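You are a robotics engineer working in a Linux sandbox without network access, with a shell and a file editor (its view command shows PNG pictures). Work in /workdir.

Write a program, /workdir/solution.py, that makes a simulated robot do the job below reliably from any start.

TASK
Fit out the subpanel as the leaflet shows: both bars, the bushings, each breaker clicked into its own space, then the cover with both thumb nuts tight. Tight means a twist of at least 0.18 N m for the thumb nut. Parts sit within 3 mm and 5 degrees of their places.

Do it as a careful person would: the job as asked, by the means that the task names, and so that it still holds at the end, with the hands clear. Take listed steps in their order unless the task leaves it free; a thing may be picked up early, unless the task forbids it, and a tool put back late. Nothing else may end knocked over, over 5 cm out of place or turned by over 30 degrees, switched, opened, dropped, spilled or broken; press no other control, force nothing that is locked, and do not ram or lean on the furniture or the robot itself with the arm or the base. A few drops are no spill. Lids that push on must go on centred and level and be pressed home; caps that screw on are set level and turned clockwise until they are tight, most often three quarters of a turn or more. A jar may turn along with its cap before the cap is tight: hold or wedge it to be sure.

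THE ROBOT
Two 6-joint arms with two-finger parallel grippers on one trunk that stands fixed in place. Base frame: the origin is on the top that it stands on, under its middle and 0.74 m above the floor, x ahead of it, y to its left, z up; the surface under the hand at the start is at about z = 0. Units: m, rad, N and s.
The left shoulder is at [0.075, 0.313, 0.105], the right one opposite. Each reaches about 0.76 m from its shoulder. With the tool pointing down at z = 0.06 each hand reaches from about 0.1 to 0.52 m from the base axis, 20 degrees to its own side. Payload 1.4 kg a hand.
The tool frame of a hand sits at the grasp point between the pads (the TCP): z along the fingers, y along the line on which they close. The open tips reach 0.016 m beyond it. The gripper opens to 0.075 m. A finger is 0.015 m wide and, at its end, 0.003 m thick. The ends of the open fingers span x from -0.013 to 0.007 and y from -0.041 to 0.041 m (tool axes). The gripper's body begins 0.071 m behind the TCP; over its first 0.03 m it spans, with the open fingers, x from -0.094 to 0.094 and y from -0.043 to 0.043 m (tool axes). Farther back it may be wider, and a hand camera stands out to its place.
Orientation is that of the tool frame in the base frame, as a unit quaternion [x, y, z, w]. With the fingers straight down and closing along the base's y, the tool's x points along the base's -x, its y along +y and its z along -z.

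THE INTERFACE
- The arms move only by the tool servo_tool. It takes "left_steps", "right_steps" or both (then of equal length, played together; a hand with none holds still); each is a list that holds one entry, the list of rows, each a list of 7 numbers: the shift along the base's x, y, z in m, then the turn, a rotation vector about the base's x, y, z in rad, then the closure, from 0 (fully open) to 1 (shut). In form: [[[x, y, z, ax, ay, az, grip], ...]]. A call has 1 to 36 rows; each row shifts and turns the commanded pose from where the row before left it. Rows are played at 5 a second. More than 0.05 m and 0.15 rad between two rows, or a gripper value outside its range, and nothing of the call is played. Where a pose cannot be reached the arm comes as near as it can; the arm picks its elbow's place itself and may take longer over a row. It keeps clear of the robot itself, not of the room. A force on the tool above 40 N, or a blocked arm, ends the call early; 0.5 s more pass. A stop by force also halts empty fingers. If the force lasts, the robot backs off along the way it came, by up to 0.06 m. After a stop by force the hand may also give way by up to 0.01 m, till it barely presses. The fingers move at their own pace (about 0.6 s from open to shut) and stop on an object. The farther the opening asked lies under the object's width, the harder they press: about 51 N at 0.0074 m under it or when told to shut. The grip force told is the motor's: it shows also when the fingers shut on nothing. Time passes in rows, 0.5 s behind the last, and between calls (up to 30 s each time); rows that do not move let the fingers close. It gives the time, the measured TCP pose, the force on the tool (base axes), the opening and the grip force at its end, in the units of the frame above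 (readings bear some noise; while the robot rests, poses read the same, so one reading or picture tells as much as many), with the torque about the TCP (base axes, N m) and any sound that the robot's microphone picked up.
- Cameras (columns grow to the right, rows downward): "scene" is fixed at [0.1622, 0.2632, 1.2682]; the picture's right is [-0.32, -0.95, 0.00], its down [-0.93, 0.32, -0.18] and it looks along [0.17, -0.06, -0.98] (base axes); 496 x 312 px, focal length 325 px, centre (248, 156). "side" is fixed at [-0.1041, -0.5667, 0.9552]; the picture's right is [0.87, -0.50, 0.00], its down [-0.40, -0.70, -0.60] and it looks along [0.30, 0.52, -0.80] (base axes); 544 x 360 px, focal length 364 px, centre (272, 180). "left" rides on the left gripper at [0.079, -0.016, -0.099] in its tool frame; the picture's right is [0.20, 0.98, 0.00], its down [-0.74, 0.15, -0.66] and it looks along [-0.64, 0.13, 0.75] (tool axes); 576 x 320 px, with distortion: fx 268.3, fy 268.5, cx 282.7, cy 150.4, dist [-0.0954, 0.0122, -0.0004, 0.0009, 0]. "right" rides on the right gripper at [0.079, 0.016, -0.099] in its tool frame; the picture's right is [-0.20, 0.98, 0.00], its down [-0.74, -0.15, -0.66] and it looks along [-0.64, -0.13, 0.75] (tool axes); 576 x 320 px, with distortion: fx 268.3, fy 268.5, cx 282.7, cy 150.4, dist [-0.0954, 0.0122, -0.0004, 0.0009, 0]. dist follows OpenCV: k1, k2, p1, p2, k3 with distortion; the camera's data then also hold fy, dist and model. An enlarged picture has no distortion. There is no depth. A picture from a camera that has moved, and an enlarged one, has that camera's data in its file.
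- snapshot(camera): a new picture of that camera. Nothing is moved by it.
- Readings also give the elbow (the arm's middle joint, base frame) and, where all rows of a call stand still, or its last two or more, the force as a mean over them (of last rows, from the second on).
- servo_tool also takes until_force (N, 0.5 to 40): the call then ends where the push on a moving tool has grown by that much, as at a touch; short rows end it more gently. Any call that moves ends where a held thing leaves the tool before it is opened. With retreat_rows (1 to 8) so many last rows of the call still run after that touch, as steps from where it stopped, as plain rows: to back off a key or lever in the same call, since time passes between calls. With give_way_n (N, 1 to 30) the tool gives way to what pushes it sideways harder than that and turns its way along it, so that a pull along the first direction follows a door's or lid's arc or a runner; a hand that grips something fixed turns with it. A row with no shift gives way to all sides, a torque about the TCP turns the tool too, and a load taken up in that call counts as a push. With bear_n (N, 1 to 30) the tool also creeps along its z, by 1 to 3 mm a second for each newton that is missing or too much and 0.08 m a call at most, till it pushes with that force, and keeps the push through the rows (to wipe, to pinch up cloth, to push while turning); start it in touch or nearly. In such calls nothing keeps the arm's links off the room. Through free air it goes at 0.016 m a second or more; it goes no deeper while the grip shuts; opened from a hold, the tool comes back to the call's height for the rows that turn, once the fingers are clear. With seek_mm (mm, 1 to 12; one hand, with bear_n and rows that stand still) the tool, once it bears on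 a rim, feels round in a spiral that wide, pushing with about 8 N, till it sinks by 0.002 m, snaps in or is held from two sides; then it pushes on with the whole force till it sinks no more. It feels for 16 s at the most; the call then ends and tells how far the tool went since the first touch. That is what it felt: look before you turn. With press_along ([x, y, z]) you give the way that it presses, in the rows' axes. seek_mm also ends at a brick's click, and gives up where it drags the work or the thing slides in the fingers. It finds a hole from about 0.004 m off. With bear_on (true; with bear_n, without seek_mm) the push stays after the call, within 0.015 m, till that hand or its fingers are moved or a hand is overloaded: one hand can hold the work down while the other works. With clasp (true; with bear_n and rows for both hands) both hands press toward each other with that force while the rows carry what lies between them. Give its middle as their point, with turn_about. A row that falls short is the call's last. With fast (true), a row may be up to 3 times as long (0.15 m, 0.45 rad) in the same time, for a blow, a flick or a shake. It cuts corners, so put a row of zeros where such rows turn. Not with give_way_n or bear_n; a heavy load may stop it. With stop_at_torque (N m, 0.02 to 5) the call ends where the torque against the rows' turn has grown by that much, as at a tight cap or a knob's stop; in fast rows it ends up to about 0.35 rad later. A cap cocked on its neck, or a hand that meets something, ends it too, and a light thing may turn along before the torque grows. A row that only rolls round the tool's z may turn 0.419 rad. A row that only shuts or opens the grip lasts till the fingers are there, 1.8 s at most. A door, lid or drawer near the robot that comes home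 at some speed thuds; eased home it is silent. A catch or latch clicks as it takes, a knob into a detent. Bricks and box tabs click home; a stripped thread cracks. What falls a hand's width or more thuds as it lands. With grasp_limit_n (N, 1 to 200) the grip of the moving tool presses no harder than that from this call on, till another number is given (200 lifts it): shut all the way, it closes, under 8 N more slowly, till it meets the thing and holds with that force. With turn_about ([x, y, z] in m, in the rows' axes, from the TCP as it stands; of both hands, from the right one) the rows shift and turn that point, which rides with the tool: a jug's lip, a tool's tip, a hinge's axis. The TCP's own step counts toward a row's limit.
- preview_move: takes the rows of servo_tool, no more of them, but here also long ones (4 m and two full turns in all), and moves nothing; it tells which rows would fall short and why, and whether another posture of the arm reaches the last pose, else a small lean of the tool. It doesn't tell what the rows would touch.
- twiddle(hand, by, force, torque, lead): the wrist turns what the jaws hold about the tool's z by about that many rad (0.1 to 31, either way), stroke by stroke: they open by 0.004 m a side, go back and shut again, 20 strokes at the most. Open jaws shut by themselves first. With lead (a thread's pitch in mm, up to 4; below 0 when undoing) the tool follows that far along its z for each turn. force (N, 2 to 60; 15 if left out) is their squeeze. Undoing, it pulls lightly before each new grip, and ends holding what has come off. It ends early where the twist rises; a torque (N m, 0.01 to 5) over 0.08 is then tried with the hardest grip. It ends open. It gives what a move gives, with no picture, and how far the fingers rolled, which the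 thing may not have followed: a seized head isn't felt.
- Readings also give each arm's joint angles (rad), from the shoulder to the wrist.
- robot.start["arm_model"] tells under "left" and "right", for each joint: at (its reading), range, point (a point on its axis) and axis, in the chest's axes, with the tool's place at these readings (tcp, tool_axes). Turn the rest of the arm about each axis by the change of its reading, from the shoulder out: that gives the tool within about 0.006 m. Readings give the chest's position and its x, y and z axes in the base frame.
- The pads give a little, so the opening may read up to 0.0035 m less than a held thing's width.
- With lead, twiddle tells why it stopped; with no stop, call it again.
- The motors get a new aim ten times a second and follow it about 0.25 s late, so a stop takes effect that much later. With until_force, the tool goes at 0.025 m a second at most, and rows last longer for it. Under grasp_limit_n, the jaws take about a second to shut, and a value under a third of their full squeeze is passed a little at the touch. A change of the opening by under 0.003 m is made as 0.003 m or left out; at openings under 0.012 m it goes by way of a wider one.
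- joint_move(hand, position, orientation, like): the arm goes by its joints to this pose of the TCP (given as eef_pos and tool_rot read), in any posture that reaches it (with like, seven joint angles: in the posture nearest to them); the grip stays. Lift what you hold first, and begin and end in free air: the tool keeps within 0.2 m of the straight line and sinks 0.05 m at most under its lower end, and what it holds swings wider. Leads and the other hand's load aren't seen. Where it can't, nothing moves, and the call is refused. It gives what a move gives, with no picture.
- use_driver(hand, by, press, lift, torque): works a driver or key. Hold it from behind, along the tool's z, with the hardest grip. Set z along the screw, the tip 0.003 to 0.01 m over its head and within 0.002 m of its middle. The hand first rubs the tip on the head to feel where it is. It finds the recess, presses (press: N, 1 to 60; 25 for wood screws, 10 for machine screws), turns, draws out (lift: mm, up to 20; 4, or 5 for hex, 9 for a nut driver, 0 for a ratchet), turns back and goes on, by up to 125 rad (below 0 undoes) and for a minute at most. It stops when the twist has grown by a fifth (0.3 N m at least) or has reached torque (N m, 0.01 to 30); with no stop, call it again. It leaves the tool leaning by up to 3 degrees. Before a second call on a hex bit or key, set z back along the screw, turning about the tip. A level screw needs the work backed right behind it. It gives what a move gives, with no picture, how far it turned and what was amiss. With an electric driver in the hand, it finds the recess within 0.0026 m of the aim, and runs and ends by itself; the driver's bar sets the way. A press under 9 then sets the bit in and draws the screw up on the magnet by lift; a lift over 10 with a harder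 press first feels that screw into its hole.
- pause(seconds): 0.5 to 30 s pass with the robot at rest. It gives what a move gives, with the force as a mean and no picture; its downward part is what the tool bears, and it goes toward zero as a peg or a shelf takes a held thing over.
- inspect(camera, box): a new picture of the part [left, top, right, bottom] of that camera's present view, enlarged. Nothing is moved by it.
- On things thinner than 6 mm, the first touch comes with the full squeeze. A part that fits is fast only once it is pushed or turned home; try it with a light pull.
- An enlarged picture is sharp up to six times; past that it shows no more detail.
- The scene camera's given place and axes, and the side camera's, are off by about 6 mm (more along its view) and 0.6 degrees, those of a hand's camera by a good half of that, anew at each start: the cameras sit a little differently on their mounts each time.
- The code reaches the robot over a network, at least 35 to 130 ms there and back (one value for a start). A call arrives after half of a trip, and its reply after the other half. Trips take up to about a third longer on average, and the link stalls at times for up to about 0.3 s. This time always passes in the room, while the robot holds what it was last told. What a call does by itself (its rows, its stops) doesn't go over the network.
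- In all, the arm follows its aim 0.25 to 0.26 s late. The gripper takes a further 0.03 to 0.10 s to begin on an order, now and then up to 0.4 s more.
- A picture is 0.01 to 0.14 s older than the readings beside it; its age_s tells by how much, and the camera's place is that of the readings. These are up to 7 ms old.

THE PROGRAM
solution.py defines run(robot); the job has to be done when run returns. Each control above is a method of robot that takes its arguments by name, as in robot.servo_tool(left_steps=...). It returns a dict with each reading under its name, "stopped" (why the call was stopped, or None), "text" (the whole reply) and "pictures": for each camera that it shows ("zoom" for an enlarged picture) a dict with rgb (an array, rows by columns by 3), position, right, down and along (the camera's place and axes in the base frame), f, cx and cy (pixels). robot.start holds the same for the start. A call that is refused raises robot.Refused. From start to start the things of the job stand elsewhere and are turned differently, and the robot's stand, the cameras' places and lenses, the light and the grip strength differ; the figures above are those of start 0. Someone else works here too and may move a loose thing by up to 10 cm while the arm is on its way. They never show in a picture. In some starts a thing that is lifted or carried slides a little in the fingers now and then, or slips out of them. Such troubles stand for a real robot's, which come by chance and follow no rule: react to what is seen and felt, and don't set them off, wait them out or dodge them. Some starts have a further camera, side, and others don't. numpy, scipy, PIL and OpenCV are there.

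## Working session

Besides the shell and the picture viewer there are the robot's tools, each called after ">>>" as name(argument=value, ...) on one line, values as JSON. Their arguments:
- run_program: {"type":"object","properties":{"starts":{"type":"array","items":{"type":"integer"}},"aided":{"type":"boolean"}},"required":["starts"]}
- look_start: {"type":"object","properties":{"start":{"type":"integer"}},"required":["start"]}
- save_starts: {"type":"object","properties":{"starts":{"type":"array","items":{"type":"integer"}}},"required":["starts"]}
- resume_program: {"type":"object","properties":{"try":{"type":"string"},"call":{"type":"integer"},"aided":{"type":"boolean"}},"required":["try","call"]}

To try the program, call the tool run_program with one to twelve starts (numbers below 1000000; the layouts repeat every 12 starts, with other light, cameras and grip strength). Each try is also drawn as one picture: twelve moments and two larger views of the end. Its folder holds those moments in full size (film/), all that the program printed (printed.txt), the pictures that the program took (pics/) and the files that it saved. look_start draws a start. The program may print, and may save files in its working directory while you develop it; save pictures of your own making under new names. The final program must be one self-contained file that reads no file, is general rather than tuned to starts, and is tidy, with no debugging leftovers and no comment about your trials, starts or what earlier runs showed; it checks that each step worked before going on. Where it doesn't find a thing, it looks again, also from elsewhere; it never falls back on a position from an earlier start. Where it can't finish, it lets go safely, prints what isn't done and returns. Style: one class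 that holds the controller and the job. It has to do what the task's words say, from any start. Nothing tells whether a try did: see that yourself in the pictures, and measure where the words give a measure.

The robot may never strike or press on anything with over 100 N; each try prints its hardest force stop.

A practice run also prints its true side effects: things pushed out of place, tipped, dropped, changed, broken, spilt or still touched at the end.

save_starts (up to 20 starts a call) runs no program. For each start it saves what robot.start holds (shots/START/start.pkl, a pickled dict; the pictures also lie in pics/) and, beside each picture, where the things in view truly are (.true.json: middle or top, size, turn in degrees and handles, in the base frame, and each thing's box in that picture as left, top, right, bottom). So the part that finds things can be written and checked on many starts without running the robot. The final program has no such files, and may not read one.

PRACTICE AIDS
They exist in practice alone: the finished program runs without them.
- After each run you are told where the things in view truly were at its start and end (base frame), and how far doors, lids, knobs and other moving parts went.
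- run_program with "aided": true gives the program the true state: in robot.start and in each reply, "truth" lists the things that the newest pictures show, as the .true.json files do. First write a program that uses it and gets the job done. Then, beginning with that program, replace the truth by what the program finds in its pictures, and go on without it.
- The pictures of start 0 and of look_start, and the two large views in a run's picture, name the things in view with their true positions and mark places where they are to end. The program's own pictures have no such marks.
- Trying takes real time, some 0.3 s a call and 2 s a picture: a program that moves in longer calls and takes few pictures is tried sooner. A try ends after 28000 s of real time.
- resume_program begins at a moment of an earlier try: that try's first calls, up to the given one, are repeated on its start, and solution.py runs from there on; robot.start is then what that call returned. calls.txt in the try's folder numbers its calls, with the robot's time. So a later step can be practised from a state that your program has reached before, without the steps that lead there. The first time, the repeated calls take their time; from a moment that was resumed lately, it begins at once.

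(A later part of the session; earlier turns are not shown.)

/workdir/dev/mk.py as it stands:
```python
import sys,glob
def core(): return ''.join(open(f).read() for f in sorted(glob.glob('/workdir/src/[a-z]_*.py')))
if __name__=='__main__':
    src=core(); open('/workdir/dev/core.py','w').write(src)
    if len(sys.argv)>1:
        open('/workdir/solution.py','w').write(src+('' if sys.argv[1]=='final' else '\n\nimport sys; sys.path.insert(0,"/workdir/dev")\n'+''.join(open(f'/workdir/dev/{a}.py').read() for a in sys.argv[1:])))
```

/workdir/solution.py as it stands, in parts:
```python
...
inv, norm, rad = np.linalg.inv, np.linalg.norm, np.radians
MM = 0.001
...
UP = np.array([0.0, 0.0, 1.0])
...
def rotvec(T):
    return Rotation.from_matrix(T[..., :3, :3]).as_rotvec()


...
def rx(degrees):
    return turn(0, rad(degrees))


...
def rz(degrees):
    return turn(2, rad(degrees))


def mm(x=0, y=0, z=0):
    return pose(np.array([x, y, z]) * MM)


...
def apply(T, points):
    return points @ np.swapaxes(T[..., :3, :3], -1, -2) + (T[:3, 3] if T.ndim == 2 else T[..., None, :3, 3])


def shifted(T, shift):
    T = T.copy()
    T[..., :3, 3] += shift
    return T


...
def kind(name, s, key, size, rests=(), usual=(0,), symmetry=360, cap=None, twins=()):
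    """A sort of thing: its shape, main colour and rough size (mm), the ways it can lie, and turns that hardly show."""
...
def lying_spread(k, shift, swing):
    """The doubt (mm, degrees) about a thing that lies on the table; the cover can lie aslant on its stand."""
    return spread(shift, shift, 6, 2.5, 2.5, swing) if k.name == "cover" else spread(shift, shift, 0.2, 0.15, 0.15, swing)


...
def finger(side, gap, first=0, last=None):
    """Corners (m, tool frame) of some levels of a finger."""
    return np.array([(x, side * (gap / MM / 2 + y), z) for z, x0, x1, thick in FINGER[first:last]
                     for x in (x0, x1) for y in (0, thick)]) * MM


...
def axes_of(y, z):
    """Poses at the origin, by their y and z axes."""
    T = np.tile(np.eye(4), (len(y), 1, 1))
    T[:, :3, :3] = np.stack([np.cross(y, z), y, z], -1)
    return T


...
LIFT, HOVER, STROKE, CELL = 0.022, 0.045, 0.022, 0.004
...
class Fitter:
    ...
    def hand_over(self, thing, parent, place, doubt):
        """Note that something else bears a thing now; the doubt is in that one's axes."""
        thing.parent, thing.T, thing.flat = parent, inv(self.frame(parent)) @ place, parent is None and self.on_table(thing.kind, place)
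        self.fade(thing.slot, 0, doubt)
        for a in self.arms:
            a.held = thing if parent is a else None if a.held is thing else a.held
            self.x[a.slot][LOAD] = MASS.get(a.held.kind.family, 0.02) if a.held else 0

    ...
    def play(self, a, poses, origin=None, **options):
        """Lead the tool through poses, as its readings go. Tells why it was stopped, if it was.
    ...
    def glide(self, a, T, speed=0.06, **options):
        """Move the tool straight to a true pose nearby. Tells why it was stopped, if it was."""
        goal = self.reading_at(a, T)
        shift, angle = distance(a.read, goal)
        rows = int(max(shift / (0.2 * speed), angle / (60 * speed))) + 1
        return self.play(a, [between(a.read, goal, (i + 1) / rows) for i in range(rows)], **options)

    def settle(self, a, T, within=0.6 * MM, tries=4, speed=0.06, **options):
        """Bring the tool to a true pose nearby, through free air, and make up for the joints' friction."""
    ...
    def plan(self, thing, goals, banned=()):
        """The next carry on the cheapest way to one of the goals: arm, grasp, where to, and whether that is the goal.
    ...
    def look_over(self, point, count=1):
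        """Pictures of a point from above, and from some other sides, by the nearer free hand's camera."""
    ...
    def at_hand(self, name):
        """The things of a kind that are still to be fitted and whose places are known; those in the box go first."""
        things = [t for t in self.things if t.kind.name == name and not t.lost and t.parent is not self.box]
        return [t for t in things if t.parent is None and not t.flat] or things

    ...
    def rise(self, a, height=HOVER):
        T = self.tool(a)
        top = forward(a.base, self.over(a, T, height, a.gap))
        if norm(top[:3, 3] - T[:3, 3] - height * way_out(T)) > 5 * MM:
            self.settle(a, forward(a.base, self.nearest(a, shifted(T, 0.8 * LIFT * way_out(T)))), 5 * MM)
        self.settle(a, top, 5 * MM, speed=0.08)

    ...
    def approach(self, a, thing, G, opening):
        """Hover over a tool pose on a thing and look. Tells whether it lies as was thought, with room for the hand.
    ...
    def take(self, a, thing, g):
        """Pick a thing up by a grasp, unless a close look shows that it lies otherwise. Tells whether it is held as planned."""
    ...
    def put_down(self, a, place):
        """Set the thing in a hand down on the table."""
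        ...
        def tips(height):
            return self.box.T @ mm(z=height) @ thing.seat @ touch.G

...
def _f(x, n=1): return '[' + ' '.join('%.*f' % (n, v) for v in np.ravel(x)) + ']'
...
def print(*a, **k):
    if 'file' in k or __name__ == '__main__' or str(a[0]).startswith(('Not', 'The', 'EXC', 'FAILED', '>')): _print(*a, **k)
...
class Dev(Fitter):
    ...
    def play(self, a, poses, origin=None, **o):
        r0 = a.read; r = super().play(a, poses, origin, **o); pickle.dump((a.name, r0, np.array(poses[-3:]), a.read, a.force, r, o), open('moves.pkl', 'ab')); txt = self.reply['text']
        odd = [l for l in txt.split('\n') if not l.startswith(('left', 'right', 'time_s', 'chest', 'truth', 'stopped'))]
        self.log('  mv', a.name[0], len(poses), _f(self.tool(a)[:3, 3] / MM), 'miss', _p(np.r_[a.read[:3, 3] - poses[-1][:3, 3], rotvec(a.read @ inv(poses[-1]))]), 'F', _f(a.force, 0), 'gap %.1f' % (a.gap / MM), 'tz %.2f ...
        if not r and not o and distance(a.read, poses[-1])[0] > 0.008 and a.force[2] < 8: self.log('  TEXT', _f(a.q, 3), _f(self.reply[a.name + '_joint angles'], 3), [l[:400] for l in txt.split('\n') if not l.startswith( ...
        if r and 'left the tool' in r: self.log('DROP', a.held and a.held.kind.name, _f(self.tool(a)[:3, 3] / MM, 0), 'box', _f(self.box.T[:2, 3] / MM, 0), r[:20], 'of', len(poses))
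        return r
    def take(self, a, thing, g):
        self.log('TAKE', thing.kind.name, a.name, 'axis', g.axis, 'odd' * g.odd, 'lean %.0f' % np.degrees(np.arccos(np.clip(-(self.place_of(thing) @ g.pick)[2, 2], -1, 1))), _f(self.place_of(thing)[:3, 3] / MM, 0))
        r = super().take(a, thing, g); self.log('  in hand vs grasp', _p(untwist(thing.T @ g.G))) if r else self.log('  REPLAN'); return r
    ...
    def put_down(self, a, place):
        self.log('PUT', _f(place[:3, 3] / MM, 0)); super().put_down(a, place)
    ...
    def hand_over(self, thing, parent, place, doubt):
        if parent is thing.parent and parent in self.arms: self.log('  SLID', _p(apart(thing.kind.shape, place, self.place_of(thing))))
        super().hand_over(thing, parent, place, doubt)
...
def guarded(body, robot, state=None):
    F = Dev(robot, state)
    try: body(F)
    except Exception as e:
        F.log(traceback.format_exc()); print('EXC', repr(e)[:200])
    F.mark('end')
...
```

```bash
cd /workdir/dev; export OMP_NUM_THREADS=1 OPENBLAS_NUM_THREADS=1; cat > x13.py <<'E'
def body(F):
    F.banned = []; a = F.arms[1]; nut = max((t for t in F.things if t.kind.name == 'nut'), key=lambda t: t.T[0, 3])
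    def truth():
        t = min((t for t in F.robot.truth if 'nut' in t['name']), key=lambda t: norm(nut.T[:3, 3] - t['centre'])); return np.array(t['centre']) / MM, t['tilt']
    def reset():
        for _ in range(4):
            t = [t for t in F.at_hand('nut') if t.T[1, 3] < -0.41 or t.T[0, 3] > 0.2]
            if not t: F.look_over(np.array([0.15, -0.48, 0]), 2); continue
            c = F.plan(t[0], [mm(150, -480, 0) @ rz(y) for y in range(0, 360, 45)])
            if F.take(c.arm, c.thing, c.grasp): F.put_down(c.arm, c.place)
            if c.final and not c.arm.held: return c.thing
    d = np.array([0, -1., 0])
    for n, (off, lean, bear, speed) in enumerate(CONFIGS):
        if n == 0 or nut.lost or nut.T[1, 3] < -0.53 or abs(nut.T[2, 2]) < 0.9: nut = reset()
        def tool():
            T = rx(-lean) @ axes_of(np.array([[1., 0, 0]]), np.array([[0, 0, -1.]]))[0]; tips = apply(T, finger(1, 0, 0, 1))
            T[:3, 3] = nut.T[:3, 3] * [1, 1, 0] + [0, off * MM, 0.015] - [0, tips[:, 1].mean(), tips[:, 2].min()]; return T
        F.approach(a, nut, inv(nut.T) @ tool(), 0.0); F.banned = []; T = tool(); t0 = truth()
        F.settle(a, shifted(T, LIFT * UP), 2.5 * MM, 2); F.settle(a, shifted(T, 0.004 * UP), 1.0 * MM, 3); F.glide(a, shifted(T, -0.001 * UP), 0.015, until_force=5)
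        F.play(a, [a.read] * 8, bear_n=bear, press_along=[0, 0, -1]); f0 = a.force.copy(); p0 = F.tool(a); rows = int(30 / speed)
        F.play(a, [shifted(a.read, d * 0.03 * (i + 1) / rows) for i in range(rows)], bear_n=bear, press_along=[0, 0, -1]); f1 = a.force.copy(); p1 = F.tool(a)
        F.play(a, [shifted(a.read, 0.008 * UP)]); p2 = F.tool(a); F.play(a, [a.read]); 
        F.hand_over(nut, None, shifted(nut.T, (p1 - p0)[:3, 3] * [.7, .7, 0]), lying_spread(nut.kind, 6, 10)); F.rise(a); F.look_over(nut.T[:3, 3]); t1 = truth()
        print('>', (off, lean, bear, speed), 'at', _f((p0 - T)[:3, 3] / MM), 'F', _f(f0[1:], 0), _f(f1[1:], 0), 'tool', _f((p1 - p0)[:3, 3] / MM), 'lean %.1f' % np.degrees(rotvec(p1 @ inv(p0))[0]), 'jump', _f((p2 - p1)[1, 3] / MM, 0), 'nut', _f(t1[0] - t0[0], 0), t1[1])
CONFIGS = [(4, 5, 3, 3), (0, 5, 3, 3), (4, 5, 8, 3), (0, 5, 8, 3), (4, 15, 5, 3), (0, 15, 5, 3), (-3, 15, 5, 3), (0, 5, 1.5, 3), (0, 5, 3, 8), (-3, 5, 3, 3), (0, -10, 3, 3), (4, -10, 3, 3)]
def run(robot): guarded(body, robot, '/workdir/runs/048_start214/state_175.pkl')
E
python3 mk.py harness x13; sed -i 's/^def truth_dummy//' ../solution.py
```

```text
(no output)
```

>>> resume_program(try="048_start214", call=175, aided=true)

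```text
start 214: the program ran to its end; ended at 497 s after 155 calls; force stops 0; side effects: none; picture: runs/051_start214/film.png
truly, at the start (base frame, m): neutral bar middle [0.352, 0.245, 0.008], turned 142.0 degrees; ground bar middle [0.574, -0.039, 0.008], turned -7.0 degrees; cable bushing middle [0.511, 0.014, 0.013], turned 105.0 degrees; cable bushing middle [0.42, -0.367, 0.013], turned -109.0 degrees; cable bushing middle [0.449, -0.287, 0.013], turned 121.0 degrees; subpanel cover middle [0.235, 0.011, 0.02], turned -167.0 degrees; orange double breaker middle [0.212, -0.808, 0.025], turned -131.0 degrees; yellow breaker middle [0.292, -0.503, 0.012], turned 175.0 degrees; white breaker middle [0.396, -0.644, 0.012], turned 84.0 degrees; blue breaker middle [0.296, -0.595, 0.012], turned 98.0 degrees; yellow breaker middle [0.355, -0.799, 0.012], turned -64.0 degrees; yellow breaker middle [0.117, -0.697, 0.012], turned 175.0 degrees; white breaker middle [0.099, -0.557, 0.012], turned -104.0 degrees; thumb nut middle [0.123, -0.373, 0.008], turned 149.0 degrees; thumb nut middle [0.43, -0.487, 0.008], turned 102.0 degrees
truly, at the end (base frame, m): neutral bar middle [0.352, 0.245, 0.008], turned 142.0 degrees; ground bar middle [0.574, -0.039, 0.008], turned -7.0 degrees; cable bushing middle [0.511, 0.014, 0.013], turned 105.0 degrees; cable bushing middle [0.42, -0.367, 0.013], turned -109.0 degrees; cable bushing middle [0.449, -0.287, 0.013], turned 121.0 degrees; subpanel cover middle [0.235, 0.011, 0.02], turned -167.0 degrees; orange double breaker middle [0.212, -0.808, 0.025], turned -131.0 degrees; yellow breaker middle [0.292, -0.503, 0.012], turned 175.0 degrees; white breaker middle [0.396, -0.644, 0.012],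 turned 84.0 degrees; blue breaker middle [0.296, -0.595, 0.012], turned 98.0 degrees; yellow breaker middle [0.355, -0.799, 0.012], turned -64.0 degrees; yellow breaker middle [0.117, -0.697, 0.012], turned 175.0 degrees; white breaker middle [0.099, -0.557, 0.012], turned -104.0 degrees; thumb nut middle [0.108, -0.39, 0.008], turned 158.0 degrees; thumb nut middle [0.148, -0.496, 0.013], turned 2.0 degrees
> (4, 5, 3, 3) at [0.8 0.4 -0.8] F [0 3] [4 3] tool [0.0 -19.2 -0.3] lean 2.4 jump [-11] nut [0 -11 0] 0
> (0, 5, 3, 3) at [0.4 0.7 -0.9] F [1 5] [2 2] tool [1.2 -26.7 -1.3] lean 0.5 jump [-4] nut [-6 7 0] 0
> (4, 5, 8, 3) at [0.8 0.4 -1.7] F [0 9] [3 5] tool [-0.1 -11.3 -0.2] lean 4.0 jump [-16] nut [0 -9 0] 0
> (0, 5, 8, 3) at [-0.7 0.5 -1.5] F [-0 10] [5 7] tool [0.1 -11.0 -0.4] lean 4.5 jump [-17] nut [1 -13 0] 0
> (4, 15, 5, 3) at [0.5 0.9 -1.3] F [1 6] [5 6] tool [-0.1 -18.8 -0.2] lean 2.6 jump [-9] nut [0 -14 0] 0
> (0, 15, 5, 3) at [-0.3 1.3 -1.3] F [0 4] [4 5] tool [0.8 -18.8 0.0] lean 2.6 jump [-9] nut [2 -13 0] 0
> (-3, 15, 5, 3) at [0.4 -0.8 -2.7] F [1 6] [2 -0] tool [0.7 -29.1 -1.8] lean 0.1 jump [-2] nut [1 -18 5] 90
EXC RuntimeError('the nut is not where it was')
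```

```bash
cd /workdir; wc -l src/*.py; cat src/h_job.py
```

```text
   182 src/a_base.py
   217 src/b_shapes.py
   179 src/c_view.py
   368 src/d_find.py
   339 src/e_body.py
   322 src/f_sense.py
   418 src/g_move.py
   581 src/h_job.py
  2606 total

    # ------------------------------------------------------------ getting to know the room

    def look(self, source, first=()):
        v = self.picture(source)
        self.check(v, first)
        if source is self.scene or self.lacking(STOCK):
            self.search(v)
        return v

    def lacking(self, names):
        """Whether a thing was lost from its place, or one of these kinds is still to be found."""
        return any(t.lost for t in self.things) or any(self.missing(name) for name in names if name != "carton")

    def survey(self, names):
        """Look over the table from above, with the arms out of the way, until these kinds are found."""
        for swing in [None] * (not self.busy) + [1.9, 0.6, 2.45, -0.3]:
            for a in self.arms if swing is not None else ():
                if not a.held and np.abs(self.posture(a) - self.parking(a, swing)).max() > 0.05:
                    self.travel(a, self.parking(a, swing), alone=True)
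            v = self.look(self.scene)
            if swing == 1.9 and not any(a.held for a in self.arms):
                if not self.lacking(names):
                    self.note_backdrop(v)
                elif self.backdrop is not None:
                    self.trace(v, KINDS[names[0]])
            if not self.lacking(names) or swing == 1.9 and self.box is not None and not self.busy:
                break

    def trace(self, v, k):
        """Look for a thing that has fallen where a scene picture shows something new, from several sides."""
        novel, patches = self.novelties(v, k, self.last_seen(k.name))
        best = NS(score=0.35)
        for patch in patches[:3]:
            if self.missing(k.name) and best.score < 0.8:
                views = [v] + self.look_over(on_level(v, patch.mean(0), 0.03), 3)
                if self.missing(k.name) and len(views) > 1:
                    v.T, shapes = self.eye(self.scene), [(t.kind.shape, self.place_of(t)) for t in self.things if not t.lost]
                    for each in views:
                        weigh_pixels(each, shapes, novel if each is v else None)
                    best = max(best, locate(views, shapes, k, patch, self.rng), key=lambda found: found.score)
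        if self.missing(k.name) and best.score > 0.35:
            self.adopt(None, best)

    def last_seen(self, name):
        """Where on the table a thing of a kind was lost, or else the box stands."""
        return next((t for t in self.things if t.lost and t.kind.name == name), self.box).T[:3, 3] * [1, 1, 0]

    def viewpoints(self, a, point, above=0.15):
        """Postures with plenty of room, from which a hand's camera sees a point some way (rad) above the fingers."""
        azimuth, rng = np.arctan2(*(point - a.base[:3, 3])[1::-1]), np.random.default_rng(1)
        Q = rng.uniform([azimuth - 0.9, -0.5, 0.9, 0.2, -0.8, -1.9], [azimuth + 0.9, 0.9, 2.2, 1.36, 0.8, 1.9], (30000, 6))
        x, y, z = apply(inv(forward(a.base, Q) @ a.lens), point[None])[:, 0].T
        Q = Q[(z > 0.2) & (z < 0.38) & (np.abs(x / z) < 0.35) & (np.abs(y / z + above) < 0.15 - (above - 0.15) / 4)
              & (np.abs(Q[:, 0] - 0.45 * np.sign(a.plate[1, 3])) < 1.95)][:200]
        if not len(Q):
            return Q
        room, lowest = self.room(a, Q, OPEN, beside=self.parking(self.other(a)), most=0.05)
        return Q[(room > 0.04) & (lowest > 0.12)]

    def calibrate(self, a, count):
        """Look at the box from very different postures, to learn where the hand and its camera truly are."""
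        Q, used = self.viewpoints(a, apply(self.box.T, self.box.kind.shape.centre)), []
        for n in range(count):
            far = np.min([norm((Q - q) * [1, 1.5, 1.5, 1.5, 1.5, 0.7], axis=1) for q in used], 0) if used else np.zeros(len(Q))
            used.append(Q[(far - 0.2 * np.abs(Q - self.posture(a)).max(1)).argmax()])
            self.travel(a, used[-1])
            self.look(a) if n > 1 else self.check(self.picture(a))

    def look_over(self, point, count=1):
        """Pictures of a point from above, and from some other sides, by the nearer free hand's camera."""
        for a in sorted(self.arms, key=lambda a: abs(norm(point - a.base[:3, 3]) - 0.38) + 0.1 * (norm(a.q - self.parking(a)) < 0.3)):
            Q, views = self.viewpoints(a, point, 0.3), []
            if len(Q) and not a.held:
                rays = (forward(a.base, Q) @ a.lens)[:, :3, 3] - point
                costs, rays = 2 * norm(rays, axis=1), rays / norm(rays, axis=1)[:, None]
                for _ in range(count):
                    i = (costs - 2 * rays[:, 2] + 0.15 * np.abs(Q - self.posture(a)).max(1)).argmin()
                    costs += 2 * np.maximum(0.6 - norm(rays - rays[i], axis=1), 0)
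                    self.travel(a, Q[i], OPEN)
                    views.append(self.look(a))
                return views
        return []

    def follow_hints(self, names):
        """Take a close look where things of these kinds may be, as long as they are missing."""
        for hint in sorted(self.hints, key=lambda h: -h.score)[:8]:
            if hint.kind.name in names and hint.kind.name not in BYSTANDERS and self.missing(hint.kind.name) and not hint.visited:
                hint.visited = True
                self.look_over(hint.T[:3, 3])

    def sweep(self, name):
        """Go over the table with the hands' cameras, from where a thing was last seen, until one of a kind is found."""
        start = self.last_seen(name)
        points = [p for p in grid(1600, 170) + start if -0.15 < p[0] < 0.72 and abs(p[1] - self.box.T[1, 3]) < 0.75]
        for point in sorted(points, key=lambda p: norm(p - start)):
            if not self.at_hand(name):
                self.look_over(point)
        hints = [hint for hint in self.hints if hint.kind.name == name and hint.close]
        if hints and not self.at_hand(name):
            self.hints.remove(hints[0])
            self.adopt(None, hints[0])

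    def at_hand(self, name):
        """The things of a kind that are still to be fitted and whose places are known; those in the box go first."""
        things = [t for t in self.things if t.kind.name == name and not t.lost and t.parent is not self.box]
        return [t for t in things if t.parent is None and not t.flat] or things

    # ------------------------------------------------------------ taking and putting down

    def hover(self, a, T, opening=None):
        self.travel(a, self.over(a, T, HOVER, a.gap if opening is None else opening), opening, onward=[self.nearest(a, T)])

    def rise(self, a, height=HOVER):
        T = self.tool(a)
        top = forward(a.base, self.over(a, T, height, a.gap))
        if norm(top[:3, 3] - T[:3, 3] - height * way_out(T)) > 5 * MM:
            self.settle(a, forward(a.base, self.nearest(a, shifted(T, 0.8 * LIFT * way_out(T)))), 5 * MM)
        self.settle(a, top, 5 * MM, speed=0.08)

    def corners_of(self, thing, grow=0.0):
        s = thing.kind.shape
        return apply(self.place_of(thing), s.corners + grow * np.sign(s.corners - s.centre))

    def as_planned(self, thing, planned):
        """Whether a thing lies about as a plan has it."""
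        if thing.lost or thing not in self.things:
            raise RuntimeError(f"the {thing.kind.name} is not where it was")
        return max(np.divide(distance(thing.T, planned), (0.012, 10))) < 1

    def approach(self, a, thing, G, opening):
        """Hover over a tool pose on a thing and look. Tells whether it lies as was thought, with room for the hand.

        The pose counts as failed until the caller takes that back.
        """
        planned = thing.T
        self.banned.append((a, thing.T @ G))
        self.hover(a, thing.T @ G, opening)
        self.fade(thing.slot, 1, spread(1, 1, 0, 0, 0, 1.5))
        self.look(a, [thing])
        if self.as_planned(thing, planned) and thing.kind.name != "cover":
            v = self.picture(a, self.corners_of(thing, 0.004))
            self.tell_from_twins(v, thing)
            self.observe(v, thing)
        if not self.as_planned(thing, planned):
            self.banned.pop()
            return False
        return (np.isfinite(self.strain(a, thing, [thing.T], [NS(G=G, opening=opening)], slack=1.0, tight=not thing.flat)).all()
                and not self.held_back(a, self.nearest(a, thing.T @ G)[None]))

    def push(self, a, T, direction):
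        """Lower a fingertip behind a thing and push it. Tells how far it should have gone."""
        self.settle(a, shifted(T, 0.008 * way_out(T)), 1.0 * MM, 3, until_force=20)
        self.settle(a, T, 1.0 * MM, 2)
        self.glide(a, shifted(T, STROKE * direction), 0.03, until_force=15)
        gone = (self.tool(a) - T)[:3, 3] @ direction
        self.glide(a, shifted(T, (gone - 5 * MM) * direction))
        return gone - 3.5 * MM

    def drag(self, a, T, direction):
        """Set a fingertip on a thing and draw it along. Tells how far it should have gone."""
        self.settle(a, shifted(T, 0.004 * UP), 1.2 * MM, 3)
        self.glide(a, shifted(T, -0.004 * UP), 0.015, until_force=7)
        start, led, gone = self.tool(a), 0.0, 0.0
        for _ in range(16):
            if gone < STROKE and (start - self.tool(a))[2, 3] < 3 * MM:
                ahead = 3 * MM * (a.force[2] > 6)
                self.play(a, [shifted(a.read, ahead * direction + np.clip(a.force[2] / 3 - 3.3, -2, 2) * MM * UP)])
                led, gone = led + ahead, (self.tool(a) - start)[:3, 3] @ direction
        self.play(a, [shifted(a.read, 0.8 * (gone - led) * direction + height * UP) for height in (0, 0.008)])
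        return 0.7 * gone

    def shift(self, thing):
        """Move a thing a short way toward where it is easier to pick up. Tells whether there was a way to try it."""
        a, touch = self.plan_shift(thing)
        if touch and self.approach(a, thing, touch.G, touch.opening):
            before, T = thing.T, thing.T @ touch.G
            self.settle(a, shifted(T, LIFT * way_out(T)), 2.5 * MM, 2, until_force=22)
            gone = (self.drag if touch.on_top else self.push)(a, T, touch.direction)
            self.hand_over(thing, None, shifted(before, gone * touch.direction), lying_spread(thing.kind, 4, 10))
            self.rise(a)
            self.look(a, [thing])
            if distance(thing.T, before)[0] > 3 * MM:
                self.banned.pop()
        return touch is not None

    def out_of_grasp(self, thing, strain=np.inf):
        """Whether no hand can take a thing where it lies, with less than some strain."""
        return self.first_grasps(thing, self.banned)[1].min() >= strain

    def shift_out(self):
        """Move out what lies where no hand can take it, while the empty box leaves the most room for that."""
        for thing in [t for t in self.loose() if t.kind.grasps and not t.lost]:
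            for strain in [np.inf] + [0.7] * 11:
                if thing.lost or not (self.out_of_grasp(thing, strain) and self.shift(thing)):
                    break

    def take(self, a, thing, g):
        """Pick a thing up by a grasp, unless a close look shows that it lies otherwise. Tells whether it is held as planned."""
        if not self.approach(a, thing, g.pick, g.opening):
            return False
        k, T = thing.kind, thing.T @ g.pick
        for opening in np.minimum(g.opening + np.array([16, 10, 5]) * MM, OPEN) if k.name != "cover" else ():
            q = self.nearest(a, T)[None]
            if self.room(a, q, opening, thing)[0][0] > 3 * MM and self.leeway(a, q, opening)[0] > 0.015:
                a.opening = opening
                break
        self.settle(a, shifted(T, LIFT * way_out(T)), 2.5 * MM, 2, until_force=22)
        self.settle(a, shifted(T, 0.006 * way_out(T)), 1.5 * MM, 2, until_force=20)
        self.settle(a, T, 1.0 * MM, 2)
        self.set_fingers(a, 0.0)
        if not g.width - 0.005 < a.gap < g.opening - 0.004:
            if not thing.flat:
                self.lose(thing)
            self.let_go(a, g)
            raise RuntimeError(f"the fingers did not close on the {k.name}")
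        self.hand_over(thing, a, self.tool(a) @ inv(g.G), spread(*[0.1] * 6))
        self.loosen(thing, spread(2.5, 0.3, 2.5, 1, 7, 1) if g.odd else spread(1.3, 0.2, 1.6, 0.5, 0.8, 0.5))
        thing.grasp = g
        self.banned.pop()
        self.rise(a, 0.03)
        self.look_at_load(a)
        return max(np.divide(distance(thing.T, inv(g.G)), (0.005, 4))) < 1

    def holds(self, a):
        """Whether the fingers still have their thing between them."""
        if a.held and a.gap < a.held.grasp.width - 0.005:
            self.lose(a.held)
        return a.held is not None

    def look_at_load(self, a, v=None):
        """See how the thing in a hand sits; it may have slid in the fingers, which only a close picture can settle."""
        thing, close, before = a.held, v is None, a.held.T
        if not self.holds(a):
            raise RuntimeError(f"the {thing.kind.name} has left the fingers")
        v = self.picture(a, self.corners_of(thing, 0.008)) if close else v
        self.loosen(thing, spread(0.4, 0.05, 0.4, 0.1, 0.5, 0.1))
        if close and self.tell_from_twins(v, thing):
            thing.grasp = NS(**{**vars(thing.grasp), "fitting": np.inf})
        H, place, s = self.sensitivity(v, thing), self.place_of(thing), thing.kind.shape
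        L = np.kron(np.eye(2), self.tool(a)[:3, :3]) @ lever(apply(thing.T, s.centre) - [0, 0, 0.01])
        still, slid = (track(v, thing.kind, place, H @ self.P @ H.T + spread(*[0.2] * 6) + L @ doubt @ L.T)
                       for doubt in (0 * SLIDE, SLIDE))
        if slid.match > still.match + 0.1 and slid.count > 0.5 * still.count:
            if not close:
                return self.look_at_load(a)
            self.hand_over(thing, a, slid.T, spread(*[0.2] * 6))
            self.loosen(thing, spread(1.5, 0.2, 1.5, 0.5, 3, 0.5))
        self.observe(v, thing)
        if distance(thing.T, before)[1] > 25:
            raise RuntimeError(f"the {thing.kind.name} sits otherwise in the fingers")

    def let_go(self, a, grasp):
        self.set_fingers(a, grasp.opening)
        self.rise(a)

    def releases(self, a, places, slack, banned):
        """The tool poses that set the thing in a hand down at places most easily, and their costs."""
        grasps, thing = self.tipped([self.present_grasp(a.held)], TIPS + (36, -36)), a.held
        costs = self.strain(a, thing, places, grasps, slack=slack, banned=banned) + [g.cost for g in grasps]
        if not np.isfinite(costs.min()):
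            raise RuntimeError(f"there is no room to put the {thing.kind.name} down")
        tools = places @ np.array([g.G for g in grasps])[costs.argmin(1)]
        return shifted(tools, -apply(tools @ thing.T, thing.kind.shape.corners)[..., 2].min(1)[:, None] * UP), costs.min(1)
< truncated lines 275-298 >
...or i in near for rest in a.held.kind.rests for yaw in range(0, 360, 30)])
        height = apply(places, a.held.kind.shape.corners)[..., 2].max(1)
        blocked = 100 * (self.room_round(a.held, places) < 0.01)
        self.put_down(a, places[(self.releases(a, places, 0.0, self.banned)[1] + 20 * height + blocked).argmin()])

    def fetch(self, name, seats):
        """Get a thing of a kind into a hand, held so that it can go into one of its seats (box frame)."""
        for _ in range(14):
            goals, held = [self.box.T @ seat for seat in seats], [a.held for a in self.arms if a.held]
            plans = [self.plan(t, goals, self.banned) for t in held or self.at_hand(name)]
            carry = min(filter(None, plans), key=lambda c: c.cost, default=None)
            if carry is None and held:
                self.set_aside(held[0].parent)
            elif carry is None:
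                if not any(self.shift(t) for t in self.at_hand(name) if self.out_of_grasp(t)):
                    self.banned.clear()
                    raise RuntimeError(f"no way was found to fetch a {name}")
            elif held or self.take(carry.arm, carry.thing, carry.grasp):
                if carry.final:
                    return carry.arm, inv(self.box.T) @ carry.place
                self.put_down(carry.arm, carry.place)
        raise RuntimeError(f"the {name} did not get into a fitting grasp")

    # ------------------------------------------------------------ fitting things into the box

    def held_at(self, a, seat, height, aside=(0, 0)):
        """The tool pose that holds a thing some height over its seat, and aside from it (mm)."""
        return self.box.T @ mm(*aside, height) @ seat @ inv(a.held.T)

    def fitted(self, name, seat):
        """The thing that was let go in a seat, if any."""
        return next((t for t in self.things if t.kind.name == name and t.parent is self.box and distance(t.seat, seat)[0] < 0.01), None)

    def misfit(self, thing, seat):
        """How far a thing is from a seat: shift (mm, box axes) and turn (degrees)."""
        T = inv(self.box.T) @ self.place_of(thing)
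        return (T[:3, 3] - seat[:3, 3]) / MM, np.degrees(rotvec(T @ inv(seat)))

    def sight(self, a):
        """See the box and the thing in the hand in one picture."""
        v = self.picture(a)
        self.observe(v, self.box)
        self.look_at_load(a, v)

    def line_up(self, a, seat, entry):
        """Bring the thing in a hand to just over where it starts to enter its seat, clear of a neighbour."""
        aside = np.array([0, -5 if a.held.kind.cap else 0])
        lowest = self.held_at(a, seat, self.held_short(a.held.kind, a.held.grasp) / MM)
        self.banned.append((a, lowest))
        self.travel(a, self.over(a, self.held_at(a, seat, entry, aside), 0.025, a.gap), onward=[self.nearest(a, lowest)])
        self.banned.pop()
        self.sight(a)
        self.settle(a, self.held_at(a, seat, entry + 7, aside / 2), 2 * MM, 2, until_force=20)
        self.settle(a, self.held_at(a, seat, entry + 3.5), 1.2 * MM, 2)

    def feel_height(self, a, error):
        """Learn from a touch that the thing in a hand is so much (mm) higher than was thought."""
        H = np.zeros((1, len(self.x)))
        H[0, a.held.slot][:3] = self.tool(a)[2, :3]
        self.loosen(a.held, spread(1, 0, 1, 0, 0, 0))
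        self.sight(a)
        self.learn(H, np.array([error * MM]), H @ self.P @ H.T + (0.7 * MM) ** 2)

    def enter(self, a, seat, entry, height):
        """Lower the thing in a hand to a height (mm) over its seat; where it catches at the entry, try a little aside."""
        for aside in NUDGES:
            self.sight(a)
            self.settle(a, self.held_at(a, seat, entry + 2.7, aside), 0.6 * MM, 4)
            for force in (8, 10):
                self.glide(a, self.held_at(a, seat, height - 1, aside), 0.015, until_force=force)
                reached = self.misfit(a.held, seat)[0][2]
                if reached < height + 2:
                    return
            if reached < entry - 6:
                return
            if a.held.kind.family in ("bar", "nut") and aside is NUDGES[0]:
                self.feel_height(a, entry - reached)
            self.settle(a, self.held_at(a, seat, entry + 3), 1.5 * MM, 3)
        raise RuntimeError(f"the {a.held.kind.name} does not go in")

    def press(self, a, force):
        """Press straight down up to a force or a snap, and ease off again. Tells whether it snapped."""
        for _ in range(12):
            stopped = self.play(a, [shifted(a.read, -2.5 * MM * UP)])
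            if stopped or self.snapped or a.force[2] > force:
                break
        for _ in range(3):
            if a.force[2] > 5:
                self.play(a, [shifted(a.read, a.force[2] / 3.2 * MM * UP)])
        return self.snapped

    def sits(self, a, thing):
        """See whether a thing that was let go sits in its seat."""
        v = self.picture(a)
        self.observe(v, self.box)
        seen = self.observe(v, thing).seen
        shift, angles = self.misfit(thing, thing.seat)
        if thing.kind.name == "nut":
            shift[2], angles[2] = shift[2] - np.clip(shift[2], -THREAD, 0), 0
        return bool(seen) and norm(shift) < 2.2 and norm(angles) < 3.5

    def push_home(self, thing):
        """Press a thing down into its seat with fingertips. Tells by which arm."""
        options = [(touch.cost + strain, a, touch) for a in self.arms
                   for touch, strain in self.best_ways(a, thing, self.box.T @ mm(z=2) @ thing.seat, touches)]
        if not options:
            raise RuntimeError(f"there is no room to press the {thing.kind.name} home")
        _, a, touch = min(options, key=lambda option: option[0])

        def tips(height):
            return self.box.T @ mm(z=height) @ thing.seat @ touch.G

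        self.banned.append((a, tips(2)))
        self.hover(a, tips(2), touch.opening)
        self.sits(a, thing)
        self.settle(a, tips(self.misfit(thing, thing.seat)[0][2] + 6), 1.5 * MM, 3, until_force=20)
        self.glide(a, tips(-1), 0.015, until_force=15)
        self.press(a, 15)
        self.hand_over(thing, self.box, self.box.T @ thing.seat, spread(0.7, 0.7, 4, 3, 3, 1))
        self.rise(a)
        return a

    def install(self, a, seat):
        """Fit the thing in a hand into its seat and let go of it."""
        thing, k = a.held, a.held.kind
        entry, short = ENTRY[k.family], self.held_short(k, thing.grasp) / MM
        self.line_up(a, seat, entry)
        self.snapped = False
        self.enter(a, seat, entry, short + (k.name == "nut"))
        if not short and k.name != "nut" and not self.press(a, 33 if k.cap else 15) and k.cap:
            self.rise(a, 0.02)
            raise RuntimeError(f"the {k.name} did not click in")
        thing.seat, thing.arm = seat, a
        self.hand_over(thing, self.box, self.box.T @ mm(z=short / 2) @ seat, spread(0.7, 0.7, 1.5 + short / 2, 1.5, 1.5, 1))
        self.let_go(a, thing.grasp)

    def make_sure(self, thing):
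        """Check a thing that was just fitted, also from another side. What sits wrongly counts as loose again."""
        k, done = thing.kind, self.sits(thing.arm, thing)
        for _ in range(2):
            if not done and k.name == "bushing" and norm(self.misfit(thing, thing.seat)[0][:2]) < 3:
                done = self.sits(self.push_home(thing), thing)
        if not done and not k.cap:
            self.fade(thing.slot, 1, spread(1.5, 1.5, 1.5, 2, 2, 2))
            views = self.look_over(self.place_of(thing)[:3, 3])
            seen = views and self.observe(self.picture(views[0].source, self.corners_of(thing, 0.02)), thing).seen
            if not (seen and self.sits(views[0].source, thing)):
                self.hand_over(thing, None, self.place_of(thing), spread(*[2] * 6))
                if not seen:
                    self.lose(thing)
                raise RuntimeError(f"the {k.name} does not sit right")

    # ------------------------------------------------------------ screwing

    def stroke(self, nut, seat, grasp):
        """The arm that can turn a nut farthest at a time, the nut's pose in mid-stroke and half the stroke (degrees)."""
        places = seat @ rz(np.arange(0, 540, 6))
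        costs = np.array([self.strain(a, nut, self.box.T @ places, [grasp])[:, 0] for a in self.arms])
        for half in range(13, 2, -1):
            sums = np.lib.stride_tricks.sliding_window_view(costs, 2 * half + 1, axis=1).sum(2)
            if np.isfinite(sums.min()):
                n, i = np.unravel_index(sums.argmin(), sums.shape)
                return self.arms[n], places[i + half], 6 * half
        raise RuntimeError("there is no room to turn the nut")

    def roll(self, a, centre, grasp, to, step, **options):
        """Turn a grasp about a nut's axis to some angle, in steps (degrees). Tells why it was stopped, if it was."""
        now = np.degrees(rotvec(inv(self.box.T @ centre) @ self.tool(a) @ inv(grasp.G))[2])
        tools = self.box.T @ centre @ rz(np.linspace(now, to, int(abs(to - now) / step) + 2)) @ grasp.G
        origin, *poses = [self.reading_at(a, T) for T in tools]
        return self.play(a, poses, origin, **options)

    def screw(self, nut):
        """Run a nut down its post with a light grip, and tighten it with the hardest one."""
        seat, grasp = mm(z=-THREAD) @ nut.seat, min(nut.kind.grasps, key=lambda g: g.fitting)
        a, centre, half = self.stroke(nut, seat, grasp)
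        self.hover(a, self.box.T @ centre @ rz(half) @ grasp.G, grasp.opening)
        self.observe(self.picture(a), self.box)
        T = self.box.T @ centre @ rz(half) @ grasp.G
        self.settle(a, shifted(T, 0.022 * UP), 1.5 * MM, 3)
        self.settle(a, shifted(T, 0.003 * UP), 1.5 * MM, 2, until_force=15)
        turned, firm, hard = 0, 0, False
        while firm < 2 and turned < 10 * 360:
            self.settle(a, T, 1.5 * MM, 2)
            self.set_fingers(a, 0.0 if hard else grasp.width - 0.004)
            if hard:
                stopped = self.roll(a, centre, grasp, max(half - 64, -half), 2, stop_at_torque=0.32 if turned < 8 * 360 else 0.24)
            else:
                stopped = self.roll(a, centre, grasp, -half, 13, stop_at_torque=0.12, fast=True)
            firm = firm + 1 if hard and stopped and "torque" in stopped else 0
            turned += 60 if hard or stopped else 2 * half
            hard = bool(stopped) or turned > 6 * 360 and not hard
            self.set_fingers(a, grasp.opening)
            self.roll(a, centre, grasp, half, 13, fast=True)
        self.hand_over(nut, self.box, self.box.T @ mm(z=1) @ seat, spread(0.5, 0.5, 3, 1, 1, 1))
        self.rise(a)
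        if firm < 2 or not self.sits(a, nut) or self.misfit(nut, seat)[0][2] > 2.2:
            raise RuntimeError("the nut is not tight")

    # ------------------------------------------------------------ the job

    def recover(self):
        """Get the hands up and clear after a step has gone wrong."""
        for a in self.arms:
            if a.astray:
                self.aim_anew(a)
            if not self.holds(a) and a.gap > a.opening + 1.5 * MM:
                self.set_fingers(a, min(a.gap + 0.012, OPEN))
            room, lowest = self.room(a, self.posture(a)[None], a.gap)
            if room[0] < 0.005 or lowest[0] < 0.07:
                self.glide(a, forward(a.base, self.nearest(a, shifted(self.tool(a), 0.03 * UP))))

    def persist(self, what, work, *arguments):
        """Try a piece of work until it is done. Tells whether it was."""
        self.banned, deadline = [], self.reply["time_s"] + PATIENCE
        for attempt in range(20):
            if self.reply["time_s"] > deadline:
                break
            try:
                if attempt:
                    self.recover()
                work(*arguments)
                return True
            except (RuntimeError, np.linalg.LinAlgError, self.robot.Refused) as trouble:
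                print(f"{what}: {str(trouble)[:110]}")
        return False

    def prepare(self):
        self.survey(STOCK)
        if self.box is None:
            raise RuntimeError("the box was not found")
        near = min(self.arms, key=lambda a: abs(a.base[1, 3] - self.box.T[1, 3]))
        self.calibrate(self.other(near), 6)
        self.calibrate(near, 8)
        self.busy = True
        if self.lacking(STOCK):
            self.survey(STOCK)
            self.follow_hints(STOCK)
        self.persist("getting at the things", self.shift_out)

    def fit_out(self, name, seats):
        thing = self.fitted(name, seats[0])
        if thing is None:
            self.survey([name])
            self.follow_hints([name])
            if not self.at_hand(name):
                self.sweep(name)
            self.things = [t for t in self.things if not t.lost]
            self.install(*self.fetch(name, seats))
        else:
            self.hover(thing.arm, self.box.T @ thing.seat @ thing.grasp.G, thing.grasp.opening)
        self.make_sure(self.fitted(name, seats[0]))
        if name == "nut":
            self.screw(self.fitted(name, seats[0]))

    def withdraw(self):
        """Put down what the hands still hold, and swing the arms clear."""
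        for a in self.arms:
            if a.held:
                self.set_aside(a)
        for a in self.arms:
            self.travel(a, self.parking(a), alone=True)

    def work(self):
        tasks = [("finding the things", self.prepare)] + [(f"fitting the {name}", self.fit_out, name, seats) for name, seats in steps()]
        while tasks and self.persist(*tasks[0]):
            tasks.pop(0)
        self.persist("withdrawing", self.withdraw)
        print("Not done: " + ", ".join(task[0] for task in tasks) if tasks else "The subpanel is fitted out.")


ENTRY = {"bar": 10, "bushing": RIM - NOTCH_SEAT, "breaker": 11, "cover": POST_TOP - RIM, "nut": POST_TOP - RIM - 2 - THREAD}
NUDGES = [[0, 0], [0, 0], [1.2, 0], [-1.2, 0], [0, -1.2], [0, 1.2], [1.7, 1.7], [-1.7, -1.7], [1.7, -1.7], [-1.7, 1.7]]
PATIENCE = 1500
SLIDE = spread(3, 0.1, 3, 0.3, 7, 0.3)


def steps():
    """The leaflet's steps: the kind of thing and the poses (box frame) in any of which it sits right."""
    def either_way(T):
        return [T @ rz(90), T @ rz(-90)]
    found = [("neutral bar", either_way(mm(BAR_X, BAR_Y, BAR_SEAT))), ("ground bar", either_way(mm(BAR_X, -BAR_Y, BAR_SEAT)))]
    found += [("bushing", either_way(mm(WALL_X, y, NOTCH_SEAT))) for y in NOTCHES]
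    left = 4 * PITCH
    for colour in BREAKERS:
        width = PITCH * (2 if colour == "orange" else 1)
        found.append((colour + " breaker", [mm(RAIL_X, left - width / 2, RAIL_TOP)]))
        left -= width
    return found + [("cover", [mm(z=RIM)])] + [("nut", [mm(POST_X, y, RIM + 2 + THREAD) @ rz(yaw) for yaw in range(0, 360, 45)])
                                                for y in (POST_Y, -POST_Y)]


def run(robot):
    Fitter(robot).work()
```

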